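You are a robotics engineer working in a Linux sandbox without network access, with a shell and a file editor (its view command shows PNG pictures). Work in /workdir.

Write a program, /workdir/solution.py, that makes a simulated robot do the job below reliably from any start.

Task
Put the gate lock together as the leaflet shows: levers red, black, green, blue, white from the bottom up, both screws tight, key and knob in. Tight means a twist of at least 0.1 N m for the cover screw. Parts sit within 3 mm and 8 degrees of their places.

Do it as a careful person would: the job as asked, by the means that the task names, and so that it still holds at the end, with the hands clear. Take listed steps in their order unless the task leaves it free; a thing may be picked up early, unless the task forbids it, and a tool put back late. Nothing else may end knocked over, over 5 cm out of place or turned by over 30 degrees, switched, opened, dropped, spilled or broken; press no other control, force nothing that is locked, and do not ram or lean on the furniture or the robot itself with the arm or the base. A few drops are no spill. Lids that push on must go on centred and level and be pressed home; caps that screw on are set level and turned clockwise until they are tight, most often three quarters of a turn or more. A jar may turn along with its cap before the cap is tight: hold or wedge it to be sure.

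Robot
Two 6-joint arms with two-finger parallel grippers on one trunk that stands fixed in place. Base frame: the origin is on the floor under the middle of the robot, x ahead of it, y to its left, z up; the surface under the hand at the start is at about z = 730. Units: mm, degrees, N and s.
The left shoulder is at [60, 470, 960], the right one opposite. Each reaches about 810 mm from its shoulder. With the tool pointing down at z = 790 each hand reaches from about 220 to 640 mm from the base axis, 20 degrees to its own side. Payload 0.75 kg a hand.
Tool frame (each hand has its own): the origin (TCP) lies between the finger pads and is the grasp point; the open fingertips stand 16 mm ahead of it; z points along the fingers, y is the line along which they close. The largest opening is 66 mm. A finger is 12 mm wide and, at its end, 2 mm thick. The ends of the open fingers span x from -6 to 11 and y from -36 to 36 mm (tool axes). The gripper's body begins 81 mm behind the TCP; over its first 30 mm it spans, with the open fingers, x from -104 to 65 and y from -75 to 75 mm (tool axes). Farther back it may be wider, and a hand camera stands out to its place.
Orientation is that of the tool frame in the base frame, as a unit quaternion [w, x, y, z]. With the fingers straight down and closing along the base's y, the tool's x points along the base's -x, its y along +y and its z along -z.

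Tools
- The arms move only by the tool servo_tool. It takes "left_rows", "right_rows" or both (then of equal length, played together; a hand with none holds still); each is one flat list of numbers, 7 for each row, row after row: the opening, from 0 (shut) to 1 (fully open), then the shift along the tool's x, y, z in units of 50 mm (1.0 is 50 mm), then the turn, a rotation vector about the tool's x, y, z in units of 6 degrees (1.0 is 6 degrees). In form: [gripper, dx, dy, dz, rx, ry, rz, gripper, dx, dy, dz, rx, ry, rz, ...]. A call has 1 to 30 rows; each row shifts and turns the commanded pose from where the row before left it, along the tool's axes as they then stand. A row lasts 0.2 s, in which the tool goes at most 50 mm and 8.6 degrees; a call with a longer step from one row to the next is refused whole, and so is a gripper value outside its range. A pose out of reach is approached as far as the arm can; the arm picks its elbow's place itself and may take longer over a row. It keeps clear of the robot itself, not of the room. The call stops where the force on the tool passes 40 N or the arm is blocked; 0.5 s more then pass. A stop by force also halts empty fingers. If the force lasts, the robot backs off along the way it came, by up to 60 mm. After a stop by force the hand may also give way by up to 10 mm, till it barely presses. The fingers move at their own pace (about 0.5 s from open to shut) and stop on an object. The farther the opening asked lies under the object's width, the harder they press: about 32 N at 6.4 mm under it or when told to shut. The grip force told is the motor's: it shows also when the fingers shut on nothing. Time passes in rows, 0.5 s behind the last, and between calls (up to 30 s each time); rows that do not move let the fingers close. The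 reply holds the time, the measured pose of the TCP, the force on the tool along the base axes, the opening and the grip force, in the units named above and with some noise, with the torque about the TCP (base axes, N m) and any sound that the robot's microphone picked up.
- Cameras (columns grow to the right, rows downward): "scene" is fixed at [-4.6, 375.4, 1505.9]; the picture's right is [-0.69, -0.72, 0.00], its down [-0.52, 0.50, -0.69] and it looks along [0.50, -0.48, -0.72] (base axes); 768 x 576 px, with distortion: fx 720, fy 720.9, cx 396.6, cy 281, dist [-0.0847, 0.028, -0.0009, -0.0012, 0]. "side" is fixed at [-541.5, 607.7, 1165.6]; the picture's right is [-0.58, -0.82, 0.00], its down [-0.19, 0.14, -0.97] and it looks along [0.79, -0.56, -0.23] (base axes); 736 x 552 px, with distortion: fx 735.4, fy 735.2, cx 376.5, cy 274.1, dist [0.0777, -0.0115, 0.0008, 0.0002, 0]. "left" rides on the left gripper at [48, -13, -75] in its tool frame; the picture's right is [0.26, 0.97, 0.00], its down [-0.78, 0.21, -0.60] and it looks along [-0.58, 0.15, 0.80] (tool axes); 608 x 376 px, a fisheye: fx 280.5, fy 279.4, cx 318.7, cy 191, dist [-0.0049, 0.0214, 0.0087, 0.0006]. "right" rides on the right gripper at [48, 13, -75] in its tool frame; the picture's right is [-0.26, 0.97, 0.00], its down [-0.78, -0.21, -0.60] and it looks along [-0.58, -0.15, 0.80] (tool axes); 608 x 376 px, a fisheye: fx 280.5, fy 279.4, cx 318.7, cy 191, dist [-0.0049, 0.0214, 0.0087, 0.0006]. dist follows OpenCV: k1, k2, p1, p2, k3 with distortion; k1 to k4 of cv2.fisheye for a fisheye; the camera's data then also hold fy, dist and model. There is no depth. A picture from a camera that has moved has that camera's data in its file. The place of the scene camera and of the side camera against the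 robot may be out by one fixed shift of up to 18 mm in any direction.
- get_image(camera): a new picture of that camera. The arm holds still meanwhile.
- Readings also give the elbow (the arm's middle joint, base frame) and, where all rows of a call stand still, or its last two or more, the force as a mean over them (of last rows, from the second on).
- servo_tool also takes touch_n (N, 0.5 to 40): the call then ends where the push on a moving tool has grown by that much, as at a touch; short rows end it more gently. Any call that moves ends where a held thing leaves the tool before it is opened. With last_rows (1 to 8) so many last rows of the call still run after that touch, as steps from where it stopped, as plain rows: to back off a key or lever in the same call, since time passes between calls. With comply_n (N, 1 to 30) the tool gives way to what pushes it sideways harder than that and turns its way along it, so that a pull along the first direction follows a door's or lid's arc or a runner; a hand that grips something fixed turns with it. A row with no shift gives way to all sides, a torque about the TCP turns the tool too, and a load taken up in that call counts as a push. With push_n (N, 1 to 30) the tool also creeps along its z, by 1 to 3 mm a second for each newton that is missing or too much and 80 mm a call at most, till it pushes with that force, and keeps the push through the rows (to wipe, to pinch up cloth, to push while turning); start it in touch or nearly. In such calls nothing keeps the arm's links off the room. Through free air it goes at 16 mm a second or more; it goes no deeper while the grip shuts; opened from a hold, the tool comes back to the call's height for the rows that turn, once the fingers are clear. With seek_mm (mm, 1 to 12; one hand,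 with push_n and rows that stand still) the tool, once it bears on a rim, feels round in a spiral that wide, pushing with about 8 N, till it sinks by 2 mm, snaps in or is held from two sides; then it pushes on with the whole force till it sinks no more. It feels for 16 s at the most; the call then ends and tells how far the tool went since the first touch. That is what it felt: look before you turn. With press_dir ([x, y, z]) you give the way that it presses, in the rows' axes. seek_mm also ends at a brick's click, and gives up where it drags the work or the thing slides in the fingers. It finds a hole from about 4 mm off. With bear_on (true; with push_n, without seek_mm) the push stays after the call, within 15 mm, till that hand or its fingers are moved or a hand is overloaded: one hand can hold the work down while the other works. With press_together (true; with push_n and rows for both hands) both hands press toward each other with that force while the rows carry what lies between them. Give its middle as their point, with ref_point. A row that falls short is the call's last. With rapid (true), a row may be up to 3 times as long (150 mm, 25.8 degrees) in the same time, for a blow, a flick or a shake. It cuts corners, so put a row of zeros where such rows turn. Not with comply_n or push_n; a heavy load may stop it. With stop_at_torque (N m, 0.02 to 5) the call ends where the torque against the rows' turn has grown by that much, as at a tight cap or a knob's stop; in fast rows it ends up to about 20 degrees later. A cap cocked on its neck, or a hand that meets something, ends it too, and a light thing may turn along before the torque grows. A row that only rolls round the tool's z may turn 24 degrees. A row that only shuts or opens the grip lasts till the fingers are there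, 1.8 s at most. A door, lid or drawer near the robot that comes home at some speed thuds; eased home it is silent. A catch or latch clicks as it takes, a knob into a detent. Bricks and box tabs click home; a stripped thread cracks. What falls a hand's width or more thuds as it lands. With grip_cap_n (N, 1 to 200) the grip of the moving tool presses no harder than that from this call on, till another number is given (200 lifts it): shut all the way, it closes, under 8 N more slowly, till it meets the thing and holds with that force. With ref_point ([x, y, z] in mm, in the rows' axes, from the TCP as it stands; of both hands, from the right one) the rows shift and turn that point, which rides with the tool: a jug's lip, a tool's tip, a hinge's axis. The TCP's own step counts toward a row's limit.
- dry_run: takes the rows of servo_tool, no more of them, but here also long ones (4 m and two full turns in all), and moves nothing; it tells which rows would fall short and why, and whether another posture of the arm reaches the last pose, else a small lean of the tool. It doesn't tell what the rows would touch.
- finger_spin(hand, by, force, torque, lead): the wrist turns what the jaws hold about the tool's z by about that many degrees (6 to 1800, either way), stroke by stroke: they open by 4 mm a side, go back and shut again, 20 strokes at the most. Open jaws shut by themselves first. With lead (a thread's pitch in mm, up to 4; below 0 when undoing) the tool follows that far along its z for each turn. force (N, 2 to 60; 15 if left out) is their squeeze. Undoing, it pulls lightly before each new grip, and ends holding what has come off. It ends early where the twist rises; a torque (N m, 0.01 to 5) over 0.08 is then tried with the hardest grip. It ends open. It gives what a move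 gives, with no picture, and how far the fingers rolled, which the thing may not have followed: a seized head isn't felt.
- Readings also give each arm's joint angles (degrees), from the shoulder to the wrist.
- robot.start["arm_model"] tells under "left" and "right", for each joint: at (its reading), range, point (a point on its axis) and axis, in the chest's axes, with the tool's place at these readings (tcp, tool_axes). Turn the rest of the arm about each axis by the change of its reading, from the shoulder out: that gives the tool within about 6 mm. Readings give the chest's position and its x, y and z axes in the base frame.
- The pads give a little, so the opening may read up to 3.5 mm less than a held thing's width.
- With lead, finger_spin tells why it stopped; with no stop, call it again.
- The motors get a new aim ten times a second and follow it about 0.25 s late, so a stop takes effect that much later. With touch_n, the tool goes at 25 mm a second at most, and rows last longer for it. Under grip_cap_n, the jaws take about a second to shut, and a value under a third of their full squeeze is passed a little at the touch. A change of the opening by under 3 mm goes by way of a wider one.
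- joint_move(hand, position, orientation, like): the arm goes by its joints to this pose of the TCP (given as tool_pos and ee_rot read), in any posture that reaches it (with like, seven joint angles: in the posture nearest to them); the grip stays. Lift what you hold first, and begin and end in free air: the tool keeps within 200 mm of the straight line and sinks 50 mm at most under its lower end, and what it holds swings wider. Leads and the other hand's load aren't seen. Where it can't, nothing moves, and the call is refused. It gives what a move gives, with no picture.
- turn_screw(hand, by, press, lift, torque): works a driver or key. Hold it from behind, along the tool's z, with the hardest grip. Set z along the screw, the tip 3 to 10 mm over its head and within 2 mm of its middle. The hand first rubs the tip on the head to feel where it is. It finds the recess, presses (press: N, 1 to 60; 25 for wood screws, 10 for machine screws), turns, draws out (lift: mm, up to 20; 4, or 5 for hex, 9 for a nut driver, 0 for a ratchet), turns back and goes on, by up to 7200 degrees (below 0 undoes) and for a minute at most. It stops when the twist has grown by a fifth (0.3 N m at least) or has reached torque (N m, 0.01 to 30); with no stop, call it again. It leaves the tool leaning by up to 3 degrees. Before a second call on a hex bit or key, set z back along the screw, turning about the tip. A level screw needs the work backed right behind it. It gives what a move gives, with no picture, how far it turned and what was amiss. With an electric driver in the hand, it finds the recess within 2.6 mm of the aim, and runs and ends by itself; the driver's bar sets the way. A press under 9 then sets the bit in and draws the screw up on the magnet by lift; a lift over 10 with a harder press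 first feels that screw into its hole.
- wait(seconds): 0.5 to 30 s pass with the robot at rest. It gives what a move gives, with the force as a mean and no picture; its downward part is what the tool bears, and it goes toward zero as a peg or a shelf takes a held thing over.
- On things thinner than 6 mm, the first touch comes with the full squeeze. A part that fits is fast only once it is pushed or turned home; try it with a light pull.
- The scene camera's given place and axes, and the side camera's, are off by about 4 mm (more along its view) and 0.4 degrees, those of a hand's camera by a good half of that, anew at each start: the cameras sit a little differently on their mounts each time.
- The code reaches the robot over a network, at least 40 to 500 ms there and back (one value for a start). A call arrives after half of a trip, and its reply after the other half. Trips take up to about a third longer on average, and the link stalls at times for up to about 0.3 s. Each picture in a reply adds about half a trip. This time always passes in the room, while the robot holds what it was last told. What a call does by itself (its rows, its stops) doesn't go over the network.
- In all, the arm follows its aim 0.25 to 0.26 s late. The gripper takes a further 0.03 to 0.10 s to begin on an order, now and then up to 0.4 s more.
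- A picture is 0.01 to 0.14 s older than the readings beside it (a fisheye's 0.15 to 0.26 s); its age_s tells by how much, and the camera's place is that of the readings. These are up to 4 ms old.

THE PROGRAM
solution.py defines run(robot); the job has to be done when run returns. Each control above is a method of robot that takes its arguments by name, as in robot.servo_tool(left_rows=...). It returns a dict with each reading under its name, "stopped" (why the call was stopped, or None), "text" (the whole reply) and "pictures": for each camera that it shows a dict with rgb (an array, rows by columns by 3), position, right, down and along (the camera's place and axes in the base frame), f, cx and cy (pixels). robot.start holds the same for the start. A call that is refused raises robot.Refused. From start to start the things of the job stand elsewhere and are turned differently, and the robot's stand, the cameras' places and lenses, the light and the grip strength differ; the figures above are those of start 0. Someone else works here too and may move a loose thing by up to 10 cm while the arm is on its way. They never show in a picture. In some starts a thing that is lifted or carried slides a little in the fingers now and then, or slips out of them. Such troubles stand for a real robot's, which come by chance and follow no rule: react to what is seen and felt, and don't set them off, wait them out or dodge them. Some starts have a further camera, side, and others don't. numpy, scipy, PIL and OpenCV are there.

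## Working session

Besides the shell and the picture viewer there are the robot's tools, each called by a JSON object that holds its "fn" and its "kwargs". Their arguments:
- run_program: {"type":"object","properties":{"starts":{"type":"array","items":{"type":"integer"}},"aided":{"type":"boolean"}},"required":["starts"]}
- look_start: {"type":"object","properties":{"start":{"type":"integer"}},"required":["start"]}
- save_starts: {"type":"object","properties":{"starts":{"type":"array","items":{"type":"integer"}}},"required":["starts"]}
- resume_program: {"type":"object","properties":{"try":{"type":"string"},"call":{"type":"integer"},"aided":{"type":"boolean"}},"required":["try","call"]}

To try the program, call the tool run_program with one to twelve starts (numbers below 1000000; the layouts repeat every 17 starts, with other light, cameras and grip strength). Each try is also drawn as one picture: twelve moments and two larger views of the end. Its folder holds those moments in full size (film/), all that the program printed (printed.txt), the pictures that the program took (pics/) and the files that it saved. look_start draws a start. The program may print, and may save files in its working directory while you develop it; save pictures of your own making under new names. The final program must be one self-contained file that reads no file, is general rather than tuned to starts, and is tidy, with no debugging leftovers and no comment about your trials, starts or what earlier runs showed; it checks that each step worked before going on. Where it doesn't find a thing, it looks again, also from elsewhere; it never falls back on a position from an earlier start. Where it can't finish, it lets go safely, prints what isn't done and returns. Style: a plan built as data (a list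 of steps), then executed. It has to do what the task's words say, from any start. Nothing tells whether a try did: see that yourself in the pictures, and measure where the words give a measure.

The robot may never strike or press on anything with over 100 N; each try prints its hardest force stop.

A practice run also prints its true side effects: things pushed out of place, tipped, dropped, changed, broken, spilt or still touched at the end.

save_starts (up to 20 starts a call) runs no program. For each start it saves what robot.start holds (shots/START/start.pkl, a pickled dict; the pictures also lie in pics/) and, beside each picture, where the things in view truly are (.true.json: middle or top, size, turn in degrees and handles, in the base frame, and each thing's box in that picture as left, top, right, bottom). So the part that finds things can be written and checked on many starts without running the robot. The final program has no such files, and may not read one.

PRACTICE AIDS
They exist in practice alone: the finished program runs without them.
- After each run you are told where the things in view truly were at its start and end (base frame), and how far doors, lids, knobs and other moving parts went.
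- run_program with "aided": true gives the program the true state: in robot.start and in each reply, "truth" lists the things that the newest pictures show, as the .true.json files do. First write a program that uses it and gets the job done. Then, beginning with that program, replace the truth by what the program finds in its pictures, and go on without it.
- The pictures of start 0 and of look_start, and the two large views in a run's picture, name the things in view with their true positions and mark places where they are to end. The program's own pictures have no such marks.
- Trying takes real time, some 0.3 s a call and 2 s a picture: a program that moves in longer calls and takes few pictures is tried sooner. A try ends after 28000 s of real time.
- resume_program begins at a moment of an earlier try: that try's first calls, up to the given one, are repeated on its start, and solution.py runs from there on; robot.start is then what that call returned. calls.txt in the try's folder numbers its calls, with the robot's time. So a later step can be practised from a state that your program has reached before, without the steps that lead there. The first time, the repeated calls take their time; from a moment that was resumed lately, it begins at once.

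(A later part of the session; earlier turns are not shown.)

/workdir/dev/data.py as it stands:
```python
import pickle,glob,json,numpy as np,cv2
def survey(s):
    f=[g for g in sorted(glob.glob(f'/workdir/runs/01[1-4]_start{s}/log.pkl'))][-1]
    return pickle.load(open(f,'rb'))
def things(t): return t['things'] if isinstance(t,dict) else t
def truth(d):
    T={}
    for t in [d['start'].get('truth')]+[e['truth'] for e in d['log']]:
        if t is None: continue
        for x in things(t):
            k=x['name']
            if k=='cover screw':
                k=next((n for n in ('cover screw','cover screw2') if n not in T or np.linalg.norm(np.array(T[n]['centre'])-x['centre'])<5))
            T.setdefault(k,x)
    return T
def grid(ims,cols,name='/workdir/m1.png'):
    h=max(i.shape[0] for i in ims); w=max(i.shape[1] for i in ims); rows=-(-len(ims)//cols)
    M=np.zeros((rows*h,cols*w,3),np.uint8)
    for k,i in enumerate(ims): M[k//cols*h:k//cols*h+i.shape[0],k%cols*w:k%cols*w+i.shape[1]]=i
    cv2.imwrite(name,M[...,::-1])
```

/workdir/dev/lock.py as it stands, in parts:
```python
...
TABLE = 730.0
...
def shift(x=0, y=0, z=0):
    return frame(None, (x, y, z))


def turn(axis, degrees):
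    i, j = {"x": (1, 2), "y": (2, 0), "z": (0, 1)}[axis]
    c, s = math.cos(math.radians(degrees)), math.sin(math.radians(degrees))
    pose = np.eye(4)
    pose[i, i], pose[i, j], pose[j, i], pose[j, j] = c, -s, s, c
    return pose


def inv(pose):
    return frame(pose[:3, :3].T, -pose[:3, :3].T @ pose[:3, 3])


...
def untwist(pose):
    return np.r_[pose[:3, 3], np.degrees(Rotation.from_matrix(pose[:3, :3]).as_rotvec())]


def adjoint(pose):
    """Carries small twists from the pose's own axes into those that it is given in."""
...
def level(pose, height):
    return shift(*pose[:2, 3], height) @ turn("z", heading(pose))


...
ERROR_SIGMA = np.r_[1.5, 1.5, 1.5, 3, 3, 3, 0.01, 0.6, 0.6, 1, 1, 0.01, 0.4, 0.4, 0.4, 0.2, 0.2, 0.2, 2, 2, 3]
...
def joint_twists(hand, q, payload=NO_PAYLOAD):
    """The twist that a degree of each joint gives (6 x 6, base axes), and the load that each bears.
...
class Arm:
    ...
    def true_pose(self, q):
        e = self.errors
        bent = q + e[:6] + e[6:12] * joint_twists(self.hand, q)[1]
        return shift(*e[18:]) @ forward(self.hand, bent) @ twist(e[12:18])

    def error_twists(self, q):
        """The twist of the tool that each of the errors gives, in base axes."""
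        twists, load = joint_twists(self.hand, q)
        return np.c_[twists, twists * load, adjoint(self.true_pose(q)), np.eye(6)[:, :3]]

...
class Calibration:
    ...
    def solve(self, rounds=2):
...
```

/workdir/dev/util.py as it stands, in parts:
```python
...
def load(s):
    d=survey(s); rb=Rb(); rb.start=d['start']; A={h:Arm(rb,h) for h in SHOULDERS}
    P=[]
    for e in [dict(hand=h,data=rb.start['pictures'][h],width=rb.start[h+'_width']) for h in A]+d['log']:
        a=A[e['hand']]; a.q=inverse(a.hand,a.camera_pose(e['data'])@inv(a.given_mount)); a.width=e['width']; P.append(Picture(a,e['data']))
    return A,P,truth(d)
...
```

```bash
cd /workdir; cat src/75_routes.py dev/harness.py dev/x0.py dev/lg.sh
```

```text
# ---------------------------------------------------------------- choosing hands, grasps and ways

HOVER = 40          # how far above its grasp a hand looks at a part
RELEASE = 5         # how much wider than the part the fingers open inside the case


class Setback(Exception):
    """A step didn't work this time."""


@dataclass
class Move:
    """One hand takes a part by a grasp and brings it to a pose."""
    arm: Arm
    grasp: Grasp
    start: np.ndarray
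    goal: np.ndarray
    cost: float
    final: bool


class Planner:
    def __init__(self, scene):
        self.scene = scene

    def pose_cost(self, arm, tool, width, payload, solids, squeeze=0):
        """How awkward a hand's pose is; infinite where it is out of reach or has no room."""
        if np.linalg.norm(wrist_reach(arm.hand, tool)) > UPPER_ARM + FOREARM + 10:
            return math.inf
        qs = np.array([arm.joints(raised(tool, by)) for by in (0, HOVER)])
        margin = min((qs - JOINT_LOW).min(), (JOINT_HIGH - qs).min()) + squeeze
        if margin < 1.5:
            return math.inf
        points = apply(raised(tool, 1.5), hand_points(width + RELEASE))
        room = squeeze + self.scene.clearance(points, solids, 10) if points[:, 2].min() > TABLE - squeeze else 0
        overload = max(0, arm.load(tool, payload) + 0.04 - LIFTING_LIMIT)
        return math.inf if room < 0.3 else 8 / margin + 2 / room + (qs[0, 5] / 150) ** 2 + 30 * overload

    def holds(self, thing, pose, choices=None, without=None):
        """For each hand and grasp that can hold a part at a pose: the cost, and the best of its equal poses."""
        solids, found = self.scene.obstacles(thing, without), {}
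        poses = [pose @ turn("z", degrees) for degrees in thing.turns]
        for arm, grasp in choices or itertools.product(self.scene.arms, thing.grasps):
            payload, squeeze = thing.payload(inv(grasp.pose)), 0 if grasp in thing.grasps else 2.5
            costs = [self.pose_cost(arm, pose @ grasp.pose, grasp.width, payload, solids, squeeze) for pose in poses]
            if min(costs) < math.inf:
                found[arm, grasp] = min(costs) + grasp.cost / 2, poses[int(np.argmin(costs))]
        return dict(sorted(found.items(), key=lambda item: item[1][0]))

    def first_holds(self, thing):
        """How a part can be taken where it is; if it is in a hand already, that hold alone."""
        if isinstance(thing.holder, Arm):
            return {(thing.holder, Grasp(inv(thing.local), thing.holder.held_width, 0)): (0, thing.pose)}
        return self.holds(thing, thing.pose)

    @staticmethod
    def join(starts, goals, final=False):
        moves = [Move(*key, start, goals[key][1], cost + goals[key][0], final)
                 for key, (cost, start) in starts.items() if key in goals]
        return min(moves, key=lambda move: move.cost, default=None)

    def free_spots(self, thing):
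        """Level poses of a part on the bare table, roomy ones between the arms first."""
        room, spots = gaps(~self.scene.clutter.bare | footprints(self.scene.solids(thing))), []
        outline = thing.shape.points[::len(thing.shape.points) // 80 + 1]
        for x, y, yaw in itertools.product(range(270, 580, 25), range(-600, 351, 25),
                                           range(0, 360 // len(thing.turns), 45)):
            pose = shift(x, y, TABLE) @ turn("z", yaw) @ shift(*-thing.shape.middle[:2])
            gap = min(45, look_up(room, apply(pose, outline)).min())
            if gap > 16:
                spots.append((math.hypot(x - 360, 1.5 * y) - 4 * gap, pose))
        return [pose for _, pose in sorted(spots, key=lambda spot: spot[0])]

    def next_move(self, thing, goal):
        """The move to the goal, or to a spot from which the part can be taken up in a better way."""
        starts = self.first_holds(thing)
        best = starts and self.join(starts, self.holds(thing, goal, list(starts)), True)
        if not starts or best and best.cost < 8:
            return best or None
        least, goals = best.cost - 4 if best else math.inf, self.holds(thing, goal)
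        for count, spot in enumerate(self.free_spots(thing) if goals else []):
            if best and count > 60:
                break
            first = self.join(starts, self.holds(thing, spot, list(starts)[:5]))
            second = first and self.join(self.holds(thing, spot, list(goals)[:5]), goals)
            if second and first.cost + second.cost < least:
                best, least = first, first.cost + second.cost
        return best

    def move_aside(self, thing, away_from=None):
        """The move of a part to a free spot."""
        starts = self.first_holds(thing)
        for spot in self.free_spots(thing) if starts else []:
            if away_from is None or thing.distance(spot, away_from) > thing.shape.radius + 120:
                move = self.join(starts, self.holds(thing, spot, list(starts)[:5]))
                if move and move.cost < next(iter(starts.values()))[0] + 3:
                    return move
        return None

    def blocker(self, thing):
        """A loose part without which the hands could get at this one."""
        loose = [other for other in self.scene.things.values()
                 if other is not thing and other.mass and other.holder is None and other.pose is not None]
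        for other in sorted(loose, key=lambda other: other.distance(other.pose, thing.pose))[:4]:
            if self.holds(thing, thing.pose, without=other):
                return other
        return None

    def slide(self, thing, cost, limit):
        """The cheapest shift of a thing over the table that runs into nothing and keeps it near its home."""
        points, solids = apply(thing.pose, thing.shape.points[::5]), self.scene.obstacles(thing)
        least, steps = self.scene.clearance(points, solids, 6) - 0.5, [np.zeros(3)]
        for x, y in circle(0, 0, 1, 24):
            for step in np.outer(np.arange(4, 100, 4), (x, y, 0)):
                if self.scene.clearance(points + step, solids, 6) < least:
                    break
                if thing.distance(shift(*step) @ thing.pose, thing.home) < limit:
                    steps.append(step)
        return min(steps, key=lambda step: cost(step) + 0.1 * np.linalg.norm(step))

    def viewpoints(self, arm, point):
        """Poses from which a hand's camera looks down on a place from three sides."""
        for yaw in bearing(arm.hand, point) + np.array([-40, 40, 0]):
            poses = [shift(*point[:2], TABLE) @ turn("z", yaw) @ turn("y", lean) @ DOWN @ shift(25, 0, -210)
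                     for lean in (15, 0, -15, -30, -40)]
            yield from [pose for pose in poses if joint_margin(arm.hand, pose) > 5 and pose[0, 3] < 560][:1]

    def stance(self, head):
        """The hand that can stand most upright over a screw's head, and its lean."""
        for lean in range(2, 33):
            for arm in sorted(self.scene.arms, key=lambda arm: reach(arm.hand, head)):
                pose = shift(*head) @ turn("z", bearing(arm.hand, head)) @ turn("y", -lean) @ DOWN @ shift(z=-16)
                if arm.joints(pose)[2] > 34:
                    return arm, lean
        raise Setback("the screw is out of reach")

    def route(self, arm, goal):
        """Joint angles that lead up, across and down to the goal, clear of everything."""
        points = hand_points(arm.width)[::3]
        if arm.held is not None:
            points = np.r_[points, apply(arm.held.local, arm.held.shape.points[::12])]
        solids, ends = self.scene.obstacles(arm.held), (arm.pose, goal)
        lows = [apply(pose, points)[:, 2].min() for pose in ends]
        for height in range(50, 200, 15):
            tops = [raised(pose, max(0, TABLE + height - low)) for pose, low in zip(ends, lows)]
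            across = np.linspace(*(arm.joints(pose) for pose in tops), 14)
            if all(self.scene.clearance(apply(arm.true_pose(q), points), solids, 15) > 14 for q in across):
                break
        up, down = ([arm.joints(raised(pose, by)) for by in np.arange(0, top[2, 3] - pose[2, 3], 30)]
                    for pose, top in zip(ends, tops))
        return up[1:] + [across[0], across[-1]] + down[::-1]

    def peek(self, arm, pose, base):
        """A pose beside the given one, no heavier to hold, from which the base shows past the part in the hand."""
        def showing(tool):
            camera, points = tool @ arm.mount, apply(base.pose, base.shape.points[::4])
            x, y, z = apply(inv(camera), points).T
            seen = (np.abs(x) < 1.4 * z) & (np.abs(y) < 0.75 * z)
            for shape, place in [(arm.held.shape, tool @ arm.held.local), *finger_shadows(tool, arm.width)]:
                seen &= ~shape.hides(apply(inv(place), camera[:3, 3]), apply(inv(place), points))
            return seen.sum()

        heaviest = max(LIFTING_LIMIT, arm.load(pose, arm.lag.payload) - 0.03)
        poses = [shift(x, y) @ pose for x, y in circle(0, 0, 110, 16)]
        return max((pose for pose in poses if joint_margin(arm.hand, pose) > 3
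                    and arm.load(pose, arm.lag.payload) < heaviest), key=showing)
import pickle, sys, types, time, os, io, traceback
np.set_printoptions(precision=2,suppress=True,linewidth=200)
LOG=[]; STATE={'calls':0}
_m=types.ModuleType('solmod'); sys.modules['solmod']=_m
for _k,_v in list(globals().items()):
    if isinstance(_v,type) and _v.__module__==__name__:
        _v.__module__='solmod'; setattr(_m,_k,_v)
DBG=open('dbg.txt','w')
def dbg(*a): print(*a,file=DBG,flush=True)
class Proxy:
    def __init__(s,r): s.r=r; s.start=r.start; s.Refused=r.Refused; s.truth={}; s.note(r.start); s.t=r.start.get('time',0)
    def note(s,r):
        t=r.get('truth')
        if t is None: return
        s.last=t['things'] if isinstance(t,dict) else t
        for x in s.last:
            k=x['name']
            if k=='cover screw': k=next(n for n in ('cover screw','cover screw2','x') if n=='x' or n not in s.truth or np.linalg.norm(np.array(s.truth[n]['centre'])-x['centre'])<5)
            o=s.truth.get(k)
            if o and k!='x' and np.linalg.norm(np.array(o['centre'])-x['centre'])>4 and k not in STATE.get('own',k): dbg('  MOVED',k,o['centre'],x['centre'],o['yaw'],x['yaw'])
            s.truth[k]=x
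    def __getattr__(s,n):
        def f(**k):
            r=getattr(s.r,n)(**k); STATE['calls']+=1; s.t=r.get('time',s.t)
            if n=='get_image': s.note(r)
            if n not in('get_image','servo_tool') or r.get('stopped') or 'sound' in r.get('text',''):
                dbg('  !!',n,STATE['calls'],r.get('stopped'),[l for l in r.get('text','').split('\n') if not l.startswith(('left_','right_','chest','time'))])
            return r
        return f
def shape_name(sh):
    for k,v in globals().items():
        if v is sh: return k
    return next((t.name for t in HANDS.scene.things.values() if t.shape is sh),'?')
_search=Guess.search
def search(self,pictures,*a,**k):
    if 'keep' in k: return _search(self,pictures,*a,**k)
    f=_search(self,pictures,*a,**k)
    if len(pictures)==1 and STATE.get('log'):
        p=pictures[0]; n=shape_name(self.shape)
        LOG.append(dict(call=STATE['calls'],name=n,rgb=p.rgb,pose=p.pose,tool=p.tool,width=p.width,hand=p.arm.hand,guess=self.pose,pivot=self.pivot,sigma=self.sigma,solids=[(shape_name(a),b) for a,b in self.solids],fit=f.pose,score=f.score))
        dbg(f'   #{len(LOG)-1} c{STATE["calls"]} {n} {f.score:.2f}/{f.support:.0f}',untwist(inv(self.pivot)@f.pose@inv(self.pose)@self.pivot))
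    return f
Guess.search=search
def wrap(cls,name,after):
    g=getattr(cls,name)
    def f(self,*a,**k):
        r=g(self,*a,**k); after(self,r,*a,**k); return r
    setattr(cls,name,f)
wrap(Hands,'lower',lambda s,r,arm,goal,*a,**k:dbg('  lower',-arm.offset_to(goal),arm.force))
wrap(Hands,'approach',lambda s,r,g,goal,hs:dbg('  approach',hs[-1],-g.offset(goal)-hs[-1]*UP,untwist(inv(g.above(goal,hs[-1]))@g.arm.pose)[3:]))
wrap(Insert,'line_up',lambda s,r,h,g,b,goal:dbg('  lineup',-g.offset(goal()),g.arm.force,g.arm.q.round()))
wrap(Insert,'aim',lambda s,r,h,arm,b:dbg('  aim',untwist(inv(s.seat)@inv(b.pose)@arm.held.pose)))
wrap(Insert,'adjust',lambda s,r,h,g,b,goal:s.exact and dbg('  adjusted',-g.offset(goal())@b.pose[:3,:3]))
wrap(Hands,'reach_for',lambda s,r,t,m:dbg('  reach',-m.arm.offset_to(t.pose@m.grasp.pose)))
wrap(Planner,'next_move',lambda s,m,t,g:dbg('  move',m and f'{m.arm.hand} lean {angle(m.grasp.pose[:3,2],-UP):.0f} w {m.grasp.width:.0f} cost {m.cost:.1f} {m.final} {m.start[:3,3]} {m.goal[:3,3]}'))
wrap(Arm,'grip',lambda s,r,o:dbg('  grip',s.hand,round(o,1),'->',s.width,s.reply[s.hand+'_finger_force']))
def checkpoint(k):
    sc=HANDS.scene
    def ref(x): return x and (x.hand if isinstance(x,Arm) else x.name)
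    st=dict(calls=STATE['calls'],arms={h:{a:v for a,v in vars(x).items() if a not in('robot','held','first_picture')}|{'reply':None} for h,x in HANDS.arms.items()},
        things={n:(ref(t.holder),{a:getattr(t,a) for a in('local','landmark','last_seen','home','turned')}|({'rests':t.rests,'wobble':t.wobble} if n=='cover' else {})) for n,t in sc.things.items()},
        sight=[(a.hand,*r) for a,*r in sc.calibration.sightings],cov=sc.calibration.covariance,extra={a:v for a,v in vars(sc).items() if a not in('arms','things','calibration','pictures')})
    import gzip; pickle.dump(st,gzip.open(f'ck{k}.pkl','wb',1))
def restore(path):
    import gzip; st=pickle.load(gzip.open(path,'rb')); sc=HANDS.scene; STATE['calls']=st['calls']
    for h,d in st['arms'].items(): vars(HANDS.arms[h]).update(d)
    for n,(holder,d) in st['things'].items():
        t=sc.things[n]; vars(t).update(d); t.holder=holder and (HANDS.arms.get(holder) or sc.things[holder])
        if holder in('case','cover') and n!='case': sc.things[holder].fitted.append(t)
        if holder in HANDS.arms: HANDS.arms[holder].held=t
    sc.calibration.sightings=[(HANDS.arms[h],*r) for h,*r in st['sight']]; sc.calibration.covariance=st['cov']; vars(sc).update(st['extra'])
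def truth_poses(T):
    out={}
    M={'lock case':('case',(0,0)),'dead bolt':('bolt',(0,0)),'bevelled latch':('latch',(0,-6)),'brass ward ring':('ring',(0,0)),
       'brass follower':('follower',(-2.7,0)),'lock cover plate':('cover',(0,0)),'gate key':('key',(0,0)),'brass door knob':('knob',(0,0)),
       'cover screw':('first screw',(0,0)),'cover screw2':('second screw',(0,0))}
    for c in LEVERS: M[c+'-marked lock lever']=(c+' lever',(27.5,-LEVERS[c][0]/2))
    for k,(n,o) in M.items():
        if k in T:
            t=T[k]; z=t['foot_top_z'][0] if n!='cover' else t['centre'][2]-7
            out[n]=shift(*t['centre'][:2],z)@turn('z',t['yaw'])@shift(-o[0],-o[1])
    return out
def begin(robot,resume=None):
    global HANDS,ROBOT
    ROBOT=Proxy(robot)
    if resume: ROBOT.start=pickle.load(open(os.path.dirname(resume)+'/start.pkl','rb'))
    pickle.dump(ROBOT.start,open('start.pkl','wb'))
    HANDS=Hands(ROBOT)
    if resume: restore(resume)
    return HANDS
def finish():
    pickle.dump(LOG,open('fits.pkl','wb')); print('cpu',round(time.process_time()))
CALLS=[]
_send=Arm.send
def send(self,aims,rest=0,**o):
    a0,q0,t0=self.aim.copy(),self.q.copy(),self.robot.t
    r=_send(self,aims,rest,**o)
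    CALLS.append(dict(call=STATE['calls'],hand=self.hand,aim0=a0,q0=q0,aims=np.array(aims),rest=rest,q=self.q.copy(),t0=t0,t=self.robot.t,force=self.force,held=self.held and self.held.name,stopped=r,pose=self.pose,tag=STATE.get('tag'),lagstate=self.lag.state.copy(),direction=self.direction.copy(),torque=self.reply[self.hand+'_wrist_torque']))
    return r
Arm.send=send
_finish=finish
def finish(): pickle.dump(CALLS,open('calls.pkl','wb')); _finish()

_stroke=Tighten.stroke
def stroke(h,arm):
    r=_stroke(h,arm); dbg('  twist',round(r,3),round(arm.q[5]),arm.force,[(x['centre'],x['yaw']) for x in ROBOT.last if x['name'] in('cover screw','lock case') and x['centre'][2]>745]); return r
Tighten.stroke=staticmethod(stroke)
wrap(Scene,'see_seated',lambda s,r,t,p:dbg('  seated',t.name,r,untwist(t.local)))
wrap(Hands,'drag',lambda s,r,arm,step:dbg('  drag',step,arm.pose[:3,3],arm.force))
wrap(Scene,'find',lambda s,r,t,*a:STATE.get('log') and dbg('  find',t.name,r,r and untwist(t.pose)))
wrap(Scene,'see_turn',lambda s,r,t,p:dbg('  turn',round(heading(t.pose))))
wrap(Planner,'stance',lambda s,r,h:dbg('  stance',r[0].hand,r[1],round(reach(r[0].hand,h))))
def true_seat(step):
    '''true pose of the part against its seat, if the newest picture shows both'''
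    name=getattr(step,'part',None); now={}
    for x in getattr(ROBOT,'last',[]): now.setdefault(x['name'],x)
    T=truth_poses(ROBOT.truth)
    if name is None or 'case' not in T: return ''
    if 'screw' in name: return [np.round([*apply(inv(T['case']),x['centre']),x['yaw']],1) for x in ROBOT.last if x['name']=='cover screw' and x['centre'][2]>745]
    if name not in T: return '?'
    return untwist(inv(T['case']@(shift(z=29.4) if step.base=='cover' else frame())@step.seat)@T[name])[[0,1,2,5]].round(1)
TRUE={'bolt':'dead bolt','latch':'bevelled latch','ring':'brass ward ring','follower':'brass follower','cover':'lock cover plate','key':'gate key','knob':'brass door knob'}
RESUME=None; STEPS=None
def main(robot):
    H=begin(robot,RESUME)
    for k in STEPS or range(len(PLAN)):
        st=PLAN[k]; checkpoint(k); dbg('STEP',k,st,'call',STATE['calls'],'t',H.robot.t); part=getattr(st,'part','')
        STATE['own']=(TRUE.get(part),part.replace(' lever','-marked lock lever'))
        STATE['log']=k>0; c=STATE['calls']; ok=carry_out(st,H)
        r=true_seat(st); dbg('  TRUE',k,part,r)
        if not ok: print('FAILED',k,'from call',c); break
    checkpoint(99); print('end',STATE['calls'],H.robot.t)
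    carry_out(Withdraw(),H)
_recover=Hands.recover
def recover(s): dbg('  SETBACK',STATE['calls'],sys.exc_info()[1]); _recover(s)
Hands.recover=recover

def run(robot):
    try: main(robot)
    except Setback as e: print('setback',e)
    except Exception: print(traceback.format_exc())
    finish()

#!/bin/bash
# lg.sh RUN from_step to_step [pattern]
awk -v a=$2 -v b=$3 '/^STEP/{s=$2} s>=a&&s<=b' runs/$1*/dbg.txt | grep -E "${4:-STEP|TRUE|SETBACK|MOVED lock case|!!|move|find|drag|stance|twists|turn|lower|seek|seated}" | sed -e 's/  */ /g; s/\[ /[/g; s/ \]/]/g' | cut -c1-170
```

```bash
cd /workdir/dev; cat b1.py; echo ----; cat b2.py; echo ----; cat vf.py; ls -la bl_* ; ls
```

```text
from vf import *
import sys
for run in sys.argv[1].split(','):
    L=fits(run); C=pickle.load(open(f'/workdir/runs/{run}/calls.pkl','rb')); out=[]; seen=set()
    for i,e in enumerate(L):
        if e['name'] not in('CASE','COVER') or e['sigma'][1]<.6 or e['score']<.55 or (e['call'],e['name']) in seen or e['fit'][2,3]>765: continue
        if e['name']=='COVER' and (e['fit'][2,3]<755 or e['sigma'][1]<1): continue
        cs=[c for c in C if c['hand']==e['hand'] and c['call']<=e['call']]
        if e['call']-cs[-1]['call']>1: continue
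        seen.add((e['call'],e['name']))
        p=pic(e); sh=shp(e['name']); sol=[(shp(n),T) for n,T in e['solids'] if shp(n)]
        f=Guess(sh,e['fit'],e['fit']@shift(*sh.middle),(5,5,5,3,3,3),sol).refine([p],reaches=(3,2,2,2))
        # last direction of each joint
        d=np.zeros(6)
        for c in cs:
            dq=c['q']-c['q0']; d=np.where(abs(dq)>.15,np.sign(dq),d)
        out.append(dict(i=i,call=e['call'],name=e['name'],hand=e['hand'],q=cs[-1]['q'],d=d,seen=inv(e['tool'])@f.pose,info=f.information,score=f.score,support=f.support,held=cs[-1]['held'],force=cs[-1]['force'],fit=f.pose,lag=(cs[-1]['aims'][-1] if len(cs[-1]['aims']) else cs[-1]['aim0'])-cs[-1]['q']))
    pickle.dump(out,open(f'bl_{run}.pkl','wb')); print(run,len(out))
----
from util import *
import sys
for run in sys.argv[1].split(','):
  O=pickle.load(open(f'bl_{run}.pkl','rb'))
  for o in O:
    if o['name']=='CASE' or o['call']<600:
        s=np.sqrt(np.diag(np.linalg.inv(o['info']/4+1e-4*np.eye(6))))
        print(o['i'],o['hand'][0],(o['held'] or '-')[:5],o['q'].round().astype(int),o['d'].astype(int),np.r_[o['fit'][:3,3],heading(o['fit'])].round(1),untwist(inv(level(o['fit'],0))@o['fit'])[3:5].round(1),round(o['score'],2),s.round(1))
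----
"""view logged fits: vf.py run ids [scale] [radius]"""
from util import *
import sys,lock
TH={t.name:t.shape for t in lock_parts()}
def shp(n): return getattr(lock,n,None) or TH.get(n)
class FA: 
    def __init__(s,e): s.q=np.zeros(6); s.width=e['width']; s.e=e; s.mount=inv(e['tool'])@e['pose']; s.hand=e['hand']
    def true_pose(s,q): return s.e['tool']
def pic(e): return Picture(FA(e),dict(rgb=e['rgb'],f=280.5,fy=279.4,cx=318.7,cy=191.,dist=np.array([-0.0049,0.0214,0.0087,0.0006])))
def fits(run): return pickle.load(open(sorted(glob.glob(f'/workdir/runs/{run}*/fits.pkl'))[-1],'rb'))
def show(e,scale=1,r=None,guess=False,plain=False):
    p=pic(e); im=cv2.resize(p.rgb,None,fx=scale,fy=scale,interpolation=cv2.INTER_CUBIC); sh=shp(e['name'])
    if p.rgb.mean()<200: im=(255*(im/255.)**0.7).astype(np.uint8)
    sol=[(shp(n),T) for n,T in e['solids'] if shp(n)]+p.fingers()
    for T,col in ([(e['guess'],(255,0,0))] if guess else [])+([] if plain else [(e['fit'],(0,255,0))]):
        for u in p.outline(sh,T,sol)[1]:
            x,y=np.round((u+.5)*scale-.5).astype(int); im[y:y+1+(scale>2),x:x+1+(scale>2)]=col
    if r:
        x,y=(np.clip(p.project(apply(e['fit'],sh.middle)),0,(607,375))*scale).astype(int); R=int(r*scale)
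        im=cv2.copyMakeBorder(im,R,R,R,R,cv2.BORDER_CONSTANT)[y:y+2*R,x:x+2*R].copy()
    cv2.putText(im,f"{e['name']} {e['score']:.2f}",(3,14),0,.5,(255,255,0),1); return im
if __name__=='__main__':
    L=fits(sys.argv[1]); ids=sys.argv[2].split(','); sc=float(sys.argv[3]) if len(sys.argv)>3 else 1; r=int(sys.argv[4]) if len(sys.argv)>4 else None
    ims=[show(L[int(i.strip('pg'))],sc,r,'g' in i,'p' in i) for i in ids]
    grid(ims,min(len(ims),max(1,1830//ims[0].shape[1])))
-rw-r--r-- 1 agent agent 51067 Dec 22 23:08 bl_043_start18.pkl
-rw-r--r-- 1 agent agent 30771 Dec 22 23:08 bl_043_start21.pkl
-rw-r--r-- 1 agent agent 28726 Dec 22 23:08 bl_043_start31.pkl
__pycache__
b1.py
b2.py
bl_043_start18.pkl
bl_043_start21.pkl
bl_043_start31.pkl
bundle.py
c1.py
c2.py
c3.py
c4.py
cal.pkl
cam.py
caseD.pkl
caseT.pkl
colours.pkl
d1.py
d2.py
data.py
dry.py
ed.py
ex.py
f1.py
f2.py
f3.py
f4.py
g1.py
g2.py
g3.py
g4.py
g5.py
h1.py
harness.py
k1.py
k2.py
k3.py
k4.py
kin.py
l1.py
l2.py
l3.py
l4.py
lg.sh
lock.py
m1.py
models0.py
mont.py
o1
o2
openmask.pkl
p1.py
p2.py
p3.py
pf.py
rackT.pkl
rect.py
s1.py
sc0.pkl
sc1.pkl
sc10.pkl
sc11.pkl
sc12.pkl
sc13.pkl
sc14.pkl
sc15.pkl
sc16.pkl
sc2.pkl
sc3.pkl
sc4.pkl
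sc5.pkl
sc6.pkl
sc7.pkl
sc8.pkl
sc9.pkl
shape.py
showidx.py
showlog.py
sim.py
sim2.py
t1.py
t2.py
t3.py
t4.py
t5.py
t6.py
t7.py
t8.py
t9.py
util.py
v2.py
vf.py
w1.py
w2.py
w3.py
w4.py
x0.py
x1.py
x10.py
x11.py
x12.py
x13.py
x14.py
x2.py
x3.py
x4.py
x5.py
x6.py
x7.py
x8.py
x9.py
z1.py
z2.py
z3.py
z4.py
```

```bash
cd /workdir/dev; cat util.py | head -30; cat > b3.py <<'E'
from util import *
import sys
class A(Arm):
    def __init__(s,hand): s.hand=hand; s.errors=np.zeros(21)
for run in ['043_start18','043_start21','043_start31']:
  O=pickle.load(open(f'bl_{run}.pkl','rb'))
  for hand in ('left','right'):
    S=[o for o in O if o['name']=='CASE' and o['hand']==hand and o['call']<300 and o['score']>.6]
    if len(S)<8: continue
    for mode in ('none','dir','lag','both','payload'):
        arm=A(hand); L=level(S[0]['fit'],TABLE); ext=np.zeros(13)
        sig=np.r_[ERROR_SIGMA,[100]*3,[.3 if mode in('dir','both') else 1e-4]*6,[.5 if mode in('lag','both') else 1e-4]*6, 1 if mode=='payload' else 1e-4]
        for it in range(6):
            N=np.diag(sig**-2.); g=sig**-2.*np.r_[arm.errors,0,0,0,ext]; res=[];chi=[]
            for o in S:
                q=o['q']+ext[:6]*o['d']+ext[6:12]*o['lag']
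                tw=joint_twists(hand,q)[0]
                m={'bolt':.33,'latch':.2}.get(o['held'],.05 if o['held'] else 0)
                dl=joint_twists(hand,q,(m,(0,0,10)))[1]-joint_twists(hand,q)[1]
                q=q+ext[12]*dl
                back=inv(L); J=adjoint(back)@np.c_[arm.error_twists(q),np.zeros((6,3)),tw*o['d'],tw*o['lag'],tw@dl]
                J[:,21:24]=-np.eye(6)[:,[0,1,5]]
                r=untwist(back@arm.true_pose(q)@o['seen'])
                W=np.linalg.inv(np.linalg.inv(o['info']/4+1e-5*np.eye(6))+np.diag([.2,.2,.2,.1,.1,.1])**2)
                c=r@W@r; W=W/(1+c/20); chi.append(c)
                N+=J.T@W@J; g+=J.T@W@r; res.append(r)
            st=-np.linalg.solve(N,g); arm.errors+=st[:21]; L=L@shift(st[21],st[22])@turn('z',st[23]); ext+=st[24:]
        print(run[-2:],hand,len(S),mode,'rms',np.sqrt(np.mean(np.array(res)**2,0)).round(2),'chi',round(np.median(chi),1),round(np.mean(chi),1),ext.round(2)[abs(ext)>.002])
E
OMP_NUM_THREADS=1 python3 b3.py
```

```text
from lock import *
from data import *
import time
np.set_printoptions(precision=2,suppress=True,linewidth=200)
LV={'red':(5.9,-2),'black':(1.4,-7),'green':(4.4,-4),'blue':(2.8,-8),'white':(7.3,-3)}
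LVS={c:lever(c,*p) for c,p in LV.items()}
def truth_poses(T):
    out={}
    M={'lock case':('case',CASE,(0,0)),'dead bolt':('bolt',BOLT,(0,0)),'bevelled latch':('latch',LATCH,(0,-6)),'brass ward ring':('ring',RING,(0,0)),
       'brass follower':('follower',FOLLOWER,(-2.7,0)),'lock cover plate':('cover',COVER,(0,0)),'gate key':('key',KEY,(0,0)),'brass door knob':('knob',KNOB,(0,0)),
       'cover screw':('screw1',SCREW,(0,0)),'cover screw2':('screw2',SCREW,(0,0))}
    for c in LV: M[c+'-marked lock lever']=(c,LVS[c],(27.5,-LV[c][0]/2))
    for k,(n,sh,o) in M.items():
        if k in T:
            t=T[k]; z=t['foot_top_z'][0] if n!='cover' else t['centre'][2]-7
            out[n]=(sh,shift(*t['centre'][:2],z)@turn('z',t['yaw'])@shift(-o[0],-o[1]))
    return out
class Rb: pass
def load(s):
    d=survey(s); rb=Rb(); rb.start=d['start']; A={h:Arm(rb,h) for h in SHOULDERS}
    P=[]
    for e in [dict(hand=h,data=rb.start['pictures'][h],width=rb.start[h+'_width']) for h in A]+d['log']:
        a=A[e['hand']]; a.q=inverse(a.hand,a.camera_pose(e['data'])@inv(a.given_mount)); a.width=e['width']; P.append(Picture(a,e['data']))
    return A,P,truth(d)
def draw(pic,items,scale=1,crop=None,fingers=True):
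    im=cv2.resize(pic.rgb,None,fx=scale,fy=scale,interpolation=cv2.INTER_CUBIC)
    for k,it in enumerate(items):
        sh,T=it[:2]; col=it[2] if len(it)>2 else (0,255,0)
        for u in pic.outline(sh,T,pic.fingers() if fingers else [])[1]:
            x,y=np.round((u+.5)*scale-.5).astype(int); im[y:y+1+(scale>2),x:x+1+(scale>2)]=col
18 left 21 none rms [0.27 0.59 0.25 0.12 0.07 0.27] chi 2.3 16.2 []
18 left 21 dir rms [0.26 0.53 0.26 0.12 0.07 0.24] chi 3.1 13.5 [ 0.    0.01  0.03  0.06 -0.07  0.16]
18 left 21 lag rms [0.29 0.55 0.24 0.12 0.06 0.26] chi 3.1 14.7 [-0.02  0.01  0.11  0.01  0.15]
18 left 21 both rms [0.26 0.52 0.23 0.12 0.07 0.24] chi 3.0 13.0 [-0.   -0.    0.03  0.04 -0.08  0.2  -0.    0.01 -0.01  0.15  0.03]
18 left 21 payload rms [0.25 0.59 0.26 0.12 0.07 0.27] chi 2.3 16.0 [0.21]
18 right 8 none rms [0.44 0.96 0.51 0.25 0.22 0.68] chi 34.7 56.3 []
18 right 8 dir rms [0.3  0.74 0.43 0.43 0.13 0.52] chi 13.7 31.9 [-0.06 -0.03  0.   -0.17  0.25  0.33]
18 right 8 lag rms [0.62 0.59 0.57 0.28 0.19 0.58] chi 32.0 40.6 [-0.05 -0.04  0.07 -0.73  0.34  0.39]
18 right 8 both rms [0.41 0.52 0.45 0.46 0.13 0.47] chi 10.1 23.3 [-0.02 -0.16 -0.02 -0.15  0.21  0.4  -0.27  0.15  0.13 -0.48  0.28 -0.36]
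18 right 8 payload rms [0.34 0.64 0.87 0.29 0.2  0.66] chi 35.1 46.5 [-0.48]
21 left 18 none rms [0.32 0.57 0.17 0.08 0.06 0.26] chi 1.4 15.5 []
21 left 18 dir rms [0.32 0.45 0.13 0.1  0.07 0.2 ] chi 2.1 10.5 [ 0.    0.01  0.02  0.04 -0.01  0.27]
21 left 18 lag rms [0.3  0.54 0.14 0.09 0.06 0.26] chi 1.7 14.1 [0.04 0.01 0.01 0.06 0.01 0.09]
21 left 18 both rms [0.33 0.42 0.14 0.12 0.07 0.2 ] chi 2.5 9.9 [ 0.   -0.    0.02  0.05 -0.01  0.3   0.05  0.02  0.01  0.1  -0.02  0.06]
21 left 18 payload rms [0.31 0.56 0.14 0.08 0.07 0.26] chi 1.8 14.7 [0.39]
21 right 10 none rms [ 1.48  2.8   1.25  0.32  0.13 12.87] chi 10.9 9065.2 []
21 right 10 dir rms [ 1.56  2.43  1.36  0.28  0.15 12.86] chi 6.9 8990.0 [-0.03 -0.03 -0.02 -0.13 -0.   -0.03]
21 right 10 lag rms [ 1.49  2.87  1.17  0.33  0.13 12.86] chi 9.3 9060.8 [ 0.11 -0.01 -0.02 -0.16 -0.02  0.15]
21 right 10 both rms [ 1.51  2.43  1.52  0.28  0.14 12.85] chi 6.8 8978.4 [-0.03 -0.13  0.04 -0.13  0.04 -0.02  0.01  0.12  0.04 -0.01  0.04  0.22]
21 right 10 payload rms [ 1.37  2.66  1.55  0.3   0.14 12.87] chi 11.1 9054.1 [-0.18]
31 left 16 none rms [0.43 0.33 0.49 0.12 0.05 0.14] chi 7.2 13.3 []
31 left 16 dir rms [0.39 0.34 0.46 0.11 0.05 0.14] chi 5.9 12.0 [ 0.   -0.01  0.01 -0.05  0.02 -0.05]
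31 left 16 lag rms [0.39 0.31 0.47 0.11 0.05 0.14] chi 7.7 11.8 [ 0.05 -0.01  0.03  0.08  0.06  0.1 ]
31 left 16 both rms [0.35 0.31 0.47 0.11 0.04 0.14] chi 6.2 11.3 [ 0.   -0.03 -0.   -0.08  0.01 -0.08  0.07  0.03  0.05  0.23  0.06  0.22]
31 left 16 payload rms [0.41 0.34 0.48 0.11 0.05 0.14] chi 7.8 12.7 [-0.27]
31 right 12 none rms [0.73 1.08 0.51 0.15 0.14 0.28] chi 33.3 53.0 []
31 right 12 dir rms [0.58 1.18 0.42 0.16 0.15 0.28] chi 24.9 50.8 [ 0.03 -0.02 -0.01 -0.1   0.1   0.02]
31 right 12 lag rms [0.64 0.91 0.49 0.14 0.15 0.29] chi 20.1 41.1 [-0.44 -0.01  0.03  0.38  0.24]
31 right 12 both rms [0.44 0.77 0.39 0.22 0.11 0.28] chi 23.5 29.0 [ 0.    0.06  0.01 -0.16 -0.12  0.04 -0.75 -0.08 -0.11  0.22  0.48  0.11]
31 right 12 payload rms [0.65 1.08 0.53 0.13 0.12 0.3 ] chi 39.6 50.9 [-0.22]
```

```bash
cd /workdir/dev; OMP_NUM_THREADS=1 python3 b2.py 043_start31,043_start18 | cut -c1-150 | head -75
```

```text
6 r bolt [ 41  33  88  11  52 -53] [ 1  1 -1  1 -1 -1] [416.  -66.9 730.5 -90.8] [ 0.1 -0.3] 0.74 [0.1 0.1 0.2 0.3 0.1 0.1]
10 r bolt [ 40  34  89  15  50 -57] [-1  1  1  1 -1 -1] [417.2 -67.1 729.8 -91. ] [-0.1 -0.2] 0.75 [0.1 0.1 0.1 0.2 0.1 0.1]
14 r bolt [ 40  35  89  14  50 -56] [ 1  1 -1 -1  1  1] [415.3 -65.9 729.3 -90.5] [ 0.  -0.5] 0.75 [0.1 0.1 0.1 0.2 0.1 0.1]
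18 r bolt [ 39  39  92  19  42 -62] [-1  1  1  1 -1 -1] [416.3 -66.5 730.1 -90.8] [-0.1 -0.1] 0.65 [0.1 0.1 0.1 0.1 0.  0.1]
20 r - [ 39  34  92  17  46 -60] [-1 -1  1 -1  1  1] [418.5 -65.  730.3 -90.1] [ 0.  -0.1] 0.73 [0.1 0.1 0.1 0.1 0.1 0.1]
30 r ring [ 57  39  84 -19  50  70] [-1 -1  1 -1 -1  1] [418.4 -64.4 730.6 -90. ] [-0.1  0. ] 0.76 [0.1 0.1 0.1 0.1 0.2 0.1]
34 r ring [ 58  39  86 -20  48  71] [ 1  1  1 -1 -1  1] [417.8 -64.3 730.  -89.9] [0.  0.1] 0.74 [0.1 0.1 0.1 0.1 0.1 0.1]
36 r - [ 58  38  88 -24  46  76] [ 1 -1  1  1  1 -1] [417.7 -64.3 730.3 -89.9] [-0.1  0.1] 0.76 [0.1 0.1 0.1 0.1 0.1 0.1]
46 l red l [-51  51  61 -17  52  47] [-1  1 -1  1 -1 -1] [420.  -63.6 731.  -89.8] [0.3 0.2] 0.69 [0.1 0.1 0.1 0.2 0.1 0.1]
50 l red l [-51  53  60 -15  52  46] [ 1  1 -1  1 -1 -1] [419.4 -63.5 730.1 -90. ] [-0.2  0. ] 0.68 [0.1 0.1 0.1 0.2 0.1 0.1]
52 l - [-51  55  55 -12  57  43] [ 1 -1 -1  1  1 -1] [418.6 -63.7 730.1 -90.1] [-0.1  0.1] 0.68 [0.1 0.1 0.1 0.1 0.1 0.1]
62 l black [-51  50  62 -16  51  47] [-1  1 -1  1  1 -1] [418.5 -64.  730.2 -90. ] [-0.   0.1] 0.69 [0.1 0.1 0.1 0.2 0.1 0.1]
66 l black [-51  53  59 -15  52  46] [ 1  1 -1  1  1 -1] [419.5 -64.1 730.  -90. ] [-0.2 -0. ] 0.69 [0.1 0.1 0.1 0.2 0.1 0.1]
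68 l - [-52  55  55 -12  57  43] [-1 -1 -1  1  1 -1] [418.9 -64.2 729.9 -90.2] [-0.1  0. ] 0.68 [0.1 0.1 0.1 0.1 0.1 0.1]
78 l green [-51  51  60 -17  53  48] [-1 -1  1  1 -1 -1] [419.7 -63.5 730.1 -90.1] [-0.1  0. ] 0.68 [0.1 0.1 0.1 0.2 0.1 0.1]
82 l green [-51  53  59 -16  52  46] [-1  1 -1  1 -1 -1] [419.5 -64.4 728.1 -90.2] [-0.2  0.1] 0.69 [0.1 0.1 0.1 0.2 0.1 0.1]
84 l - [-52  54  54 -12  57  43] [-1 -1 -1  1  1 -1] [418.8 -64.6 730.1 -90.3] [-0.2  0. ] 0.67 [0.1 0.1 0.1 0.2 0.1 0.1]
94 l blue  [-51  51  60 -16  52  46] [-1  1 -1  1  1 -1] [419.7 -63.6 729.2 -90. ] [-0.1  0.1] 0.68 [0.1 0.1 0.1 0.2 0.1 0.1]
98 l blue  [-50  53  59 -16  52  46] [ 1  1 -1  1  1 -1] [419.7 -63.9 729.4 -90.2] [-0.2 -0. ] 0.68 [0.1 0.1 0.1 0.2 0.1 0.1]
100 l - [-51  54  55 -12  58  43] [-1 -1 -1  1  1 -1] [418.8 -64.4 730.  -90.2] [0.1 0. ] 0.68 [0.1 0.1 0.1 0.2 0.1 0.1]
110 l white [-51  51  61 -17  52  47] [-1  1 -1  1  1 -1] [419.3 -64.1 730.3 -90.2] [-0.   0.1] 0.68 [0.1 0.1 0.1 0.2 0.1 0.1]
114 l white [-51  53  60 -16  52  46] [-1  1 -1  1  1 -1] [420.2 -64.7 730.2 -90.2] [-0.2 -0.1] 0.69 [0.1 0.1 0.1 0.2 0.1 0.1]
118 l white [-51  54  57 -15  54  46] [ 1 -1  1 -1 -1  1] [419.5 -64.8 730.7 -90.2] [-0.  -0.1] 0.68 [0.1 0.1 0.1 0.1 0.1 0.1]
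120 l - [-49  49  66 -25  46  55] [ 1 -1 -1  1  1 -1] [419.3 -65.4 729.9 -90.6] [0.1 0. ] 0.69 [0.1 0.1 0.1 0.2 0.1 0.1]
135 r latch [ 43  45  66  -5  71 -45] [ 1  1 -1  1  1  1] [419.9 -65.6 730.7 -90.4] [-0.2 -0. ] 0.67 [0.1 0.1 0.2 0.3 0.2 0.1]
139 r latch [ 43  48  65  -5  71 -44] [ 1  1 -1 -1  1  1] [419.6 -65.3 730.2 -90.3] [-0.1 -0.2] 0.66 [0.1 0.1 0.2 0.2 0.2 0.1]
143 r latch [ 43  52  62  -8  72 -42] [-1  1  1 -1 -1  1] [419.9 -67.2 728.6 -90.8] [-0.5 -0.1] 0.69 [0.1 0.1 0.1 0.2 0.1 0.1]
145 r - [ 43  49  61  -7  76 -43] [ 1 -1 -1 -1  1 -1] [420.9 -64.5 730.7 -89.9] [-0.4 -0. ] 0.66 [0.1 0.1 0.1 0.3 0.2 0.1]
6 r bolt [ 41  34  87   8  55 123] [-1  1 -1  1 -1  1] [407.5 -63.7 731.4 -86. ] [ 0.1 -0. ] 0.84 [0.2 0.1 0.2 0.3 0.3 0.1]
10 r bolt [ 41  35  88   9  53 123] [-1  1  1  1 -1 -1] [407.1 -63.8 730.2 -86. ] [ 0.  -0.1] 0.86 [0.2 0.1 0.2 0.3 0.3 0.1]
14 r bolt [ 40  39  90  13  45 118] [-1  1  1  1 -1 -1] [407.8 -63.1 729.9 -85.8] [-0.3 -0.1] 0.8 [0.1 0.1 0.2 0.2 0.2 0.1]
16 r - [ 40  35  90  12  50 118] [-1 -1 -1 -1  1  1] [409.7 -62.3 730.5 -84.7] [ 0.1 -0.2] 0.84 [0.1 0.1 0.2 0.3 0.2 0.1]
26 l ring [-55  52  60 -21  50  56] [-1  1 -1 -1  1  1] [411.4 -60.5 730.7 -84.5] [0.4 0.3] 0.73 [0.1 0.1 0.1 0.1 0.1 0.1]
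30 l ring [-55  55  58 -19  50  55] [ 1  1 -1  1  1 -1] [411.1 -60.6 730.2 -84.5] [0.2 0.1] 0.73 [0.1 0.  0.1 0.1 0.1 0.1]
32 l - [-56  56  53 -15  55  50] [-1 -1 -1  1  1 -1] [409.2 -60.5 730.3 -84.7] [0.1 0.2] 0.74 [0.1 0.  0.1 0.1 0.1 0.1]
42 l red l [-54  51  59  -8  54  35] [-1  1 -1  1  1 -1] [408.6 -60.3 729.8 -84.8] [0.2 0.2] 0.75 [0.1 0.1 0.1 0.2 0.1 0.1]
46 l red l [-54  54  56  -8  55  34] [ 1  1 -1  1  1 -1] [408.5 -60.7 730.2 -84.8] [0.1 0.2] 0.76 [0.1 0.1 0.1 0.2 0.1 0.1]
48 l - [-55  56  51  -5  60  32] [-1 -1 -1  1  1 -1] [408.1 -60.5 730.  -84.7] [0.  0.2] 0.75 [0.1 0.  0.1 0.1 0.1 0.1]
58 l black [-54  51  58  -9  55  35] [-1  1 -1  1  1 -1] [407.7 -61.  729.9 -84.8] [0.1 0.1] 0.76 [0.1 0.1 0.1 0.2 0.1 0.1]
62 l black [-54  54  56  -8  55  34] [-1  1 -1  1  1 -1] [408.1 -61.  730.3 -84.8] [0.1 0.1] 0.76 [0.1 0.1 0.1 0.2 0.1 0.1]
64 l - [-55  56  51  -6  60  33] [-1 -1 -1 -1  1 -1] [407.9 -60.8 729.9 -84.8] [0.1 0.1] 0.75 [0.1 0.  0.1 0.1 0.1 0.1]
74 l green [-54  52  57  -9  56  34] [-1  1 -1  1  1 -1] [407.3 -61.  729.9 -84.8] [0.1 0.2] 0.75 [0.1 0.1 0.1 0.2 0.1 0.1]
78 l green [-54  54  56  -7  56  33] [-1  1 -1  1  1 -1] [407.8 -61.2 730.1 -84.8] [0.  0.1] 0.74 [0.1 0.1 0.1 0.2 0.1 0.1]
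80 l - [-55  55  51  -5  61  32] [-1 -1 -1  1  1 -1] [407.3 -61.1 730.3 -84.8] [0.1 0.1] 0.75 [0.1 0.1 0.1 0.2 0.1 0.1]
90 l blue  [-54  51  58  -8  55  34] [-1  1 -1  1  1 -1] [407.3 -61.4 729.8 -84.8] [-0.2  0.1] 0.76 [0.1 0.1 0.1 0.2 0.1 0.1]
94 l blue  [-54  53  58  -9  53  34] [ 1  1 -1 -1 -1  1] [407.6 -61.6 730.1 -84.8] [ 0. -0.] 0.73 [0.1 0.1 0.1 0.2 0.1 0.1]
96 l - [-54  54  53  -6  59  32] [-1 -1 -1  1  1 -1] [407.3 -61.4 730.  -84.8] [0.  0.1] 0.75 [0.1 0.  0.1 0.2 0.1 0.1]
106 l white [-54  52  57  -9  56  35] [-1  1 -1  1  1 -1] [407.2 -61.5 730.1 -84.8] [-0.1  0.1] 0.75 [0.1 0.1 0.1 0.2 0.1 0.1]
110 l white [-54  54  56  -8  56  34] [ 1  1 -1  1  1 -1] [408.4 -61.5 729.9 -84.9] [0.1 0.1] 0.75 [0.1 0.1 0.1 0.2 0.1 0.1]
112 l - [-55  55  50  -6  62  32] [-1 -1 -1  1  1 -1] [407.5 -61.5 730.5 -84.8] [0.1 0.1] 0.75 [0.1 0.  0.1 0.2 0.1 0.1]
122 r latch [ 35  38  83  16  52 110] [-1  1 -1  1  1  1] [408.3 -62.2 729.7 -84.9] [-0.3 -0.2] 0.87 [0.1 0.2 0.3 0.3 0.2 0.1]
126 r latch [ 35  40  81  15  52 112] [ 1  1 -1 -1  1  1] [407.5 -61.7 728.8 -84.9] [ 0.3 -0.3] 0.84 [0.1 0.2 0.3 0.3 0.2 0.2]
130 r latch [ 36  44  79  13  52 114] [ 1  1  1  1 -1 -1] [407.6 -61.9 729.6 -84.7] [ 0.4 -0.3] 0.77 [0.1 0.2 0.3 0.3 0.2 0.2]
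132 r - [ 36  40  77  13  58 115] [ 1 -1 -1 -1  1  1] [408.7 -61.7 729.3 -84.2] [-0.  -0.1] 0.83 [0.1 0.2 0.3 0.3 0.2 0.1]
142 l follo [-52  56  53  -8  50  38] [-1  1 -1 -1 -1  1] [409.2 -61.3 729.8 -84.2] [-0.   0.2] 0.71 [0.1 0.  0.1 0.1 0.1 0.1]
146 l follo [-52  58  51  -9  51  38] [ 1  1 -1 -1  1  1] [409.1 -61.6 730.  -84.1] [0.  0.2] 0.67 [0.1 0.1 0.1 0.1 0.1 0.1]
148 l - [-51  58  47 -11  57  39] [ 1 -1 -1  1  1 -1] [408.7 -60.8 731.3 -84.1] [-0.1 -0.2] 0.64 [0.1 0.  0.1 0.2 0.1 0.1]
158 r cover [ 48  33  92  19  54 -87] [ 1 -1  1  1 -1  1] [409.4 -63.6 732.5 -86.3] [ 2.5 -3.2] 0.43 [0.4 0.4 0.6 0.5 0.3 0.2]
170 r cover [ 45  55  54   9  70 -82] [ 1 -1  1 -1 -1  1] [409.5 -65.  732.8 -86.4] [ 2.3 -2.7] 0.1 [32.6 40.1 39.7  3.7  8.5  9.7]
175 r cover [ 45  54  56   9  68 -81] [ 1 -1  1 -1 -1  1] [415.  -98.6 740.  -86.7] [ 3.3 -3. ] 0.27 [0.9 4.4 5.7 0.2 0.4 0.6]
179 r cover [ 45  55  55   8  70 -83] [ 1 -1  1 -1 -1  1] [401.5 -90.7 733.8 -87.8] [-3.3 -2. ] 0.17 [1.2 5.8 9.  0.3 0.5 0.8]
182 r cover [ 46  49  64   5  65 -82] [ 1 -1  1 -1 -1  1] [405.8 -97.3 738.  -87.3] [ 4.3 -2.5] 0.24 [ 1.6  7.4 11.1  0.5  0.7  0.6]
194 l - [-60  38  60   3  67  -2] [ 1 -1  1 -1 -1  1] [409.3 -60.2 729.6 -83.9] [-0.2  0.1] 0.8 [0.1 0.2 0.2 0.2 0.3 0.1]
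199 r cover [ 46  34  90  24  57 -94] [ 1  1 -1  1 -1 -1] [409.3 -60.9 729.5 -83.8] [0.4 0.1] 0.74 [0.3 0.2 0.3 0.2 0.2 0.2]
207 r cover [ 44  58  49  13  75 -88] [ 1 -1  1 -1 -1  1] [408.3 -60.3 728.8 -83.4] [ 0.1 -0.3] 0.83 [27.9 11.3 30.1 25.7 46.7  1.9]
209 r - [ 44  56  52  13  75 -90] [-1  1 -1 -1  1  1] [407.6 -62.3 760.  -83.5] [ 1.  -0.6] 0.66 [0.1 0.1 0.2 0.2 0.1 0.1]
217 l first [-49  46  66  -4  49   6] [ 1  1 -1 -1  1 -1] [407.8 -63.  759.8 -83.7] [ 0.7 -0.2] 0.71 [0.1 0.1 0.2 0.3 0.2 0.1]
221 l first [-50  48  64  -2  51   4] [-1  1 -1  1  1 -1] [408.  -61.9 759.2 -83.9] [-0.6 -0.1] 0.73 [0.1 0.1 0.2 0.4 0.2 0.1]
225 l first [-50  48  63  -3  53   4] [ 1 -1  1 -1 -1  1] [408.  -62.  759.3 -83.7] [-0.4 -0.1] 0.73 [0.1 0.1 0.2 0.4 0.2 0.1]
227 l - [-51  48  63  -1  54   4] [-1 -1 -1  1  1  1] [407.4 -62.9 759.2 -83.5] [ 0.3 -0.2] 0.77 [0.1 0.1 0.2 0.4 0.2 0.1]
267 r secon [ 54  26 101 -21  45  62] [-1 -1  1 -1 -1  1] [409.8 -61.  759.7 -84.5] [ 0.5 -0.1] 0.6 [0.1 0.1 0.2 0.2 0.1 0.1]
271 r secon [ 55  28 103 -24  42  66] [ 1  1  1 -1 -1  1] [409.2 -61.6 758.8 -84.4] [ 0.3 -0.2] 0.71 [0.1 0.1 0.2 0.2 0.1 0.1]
```

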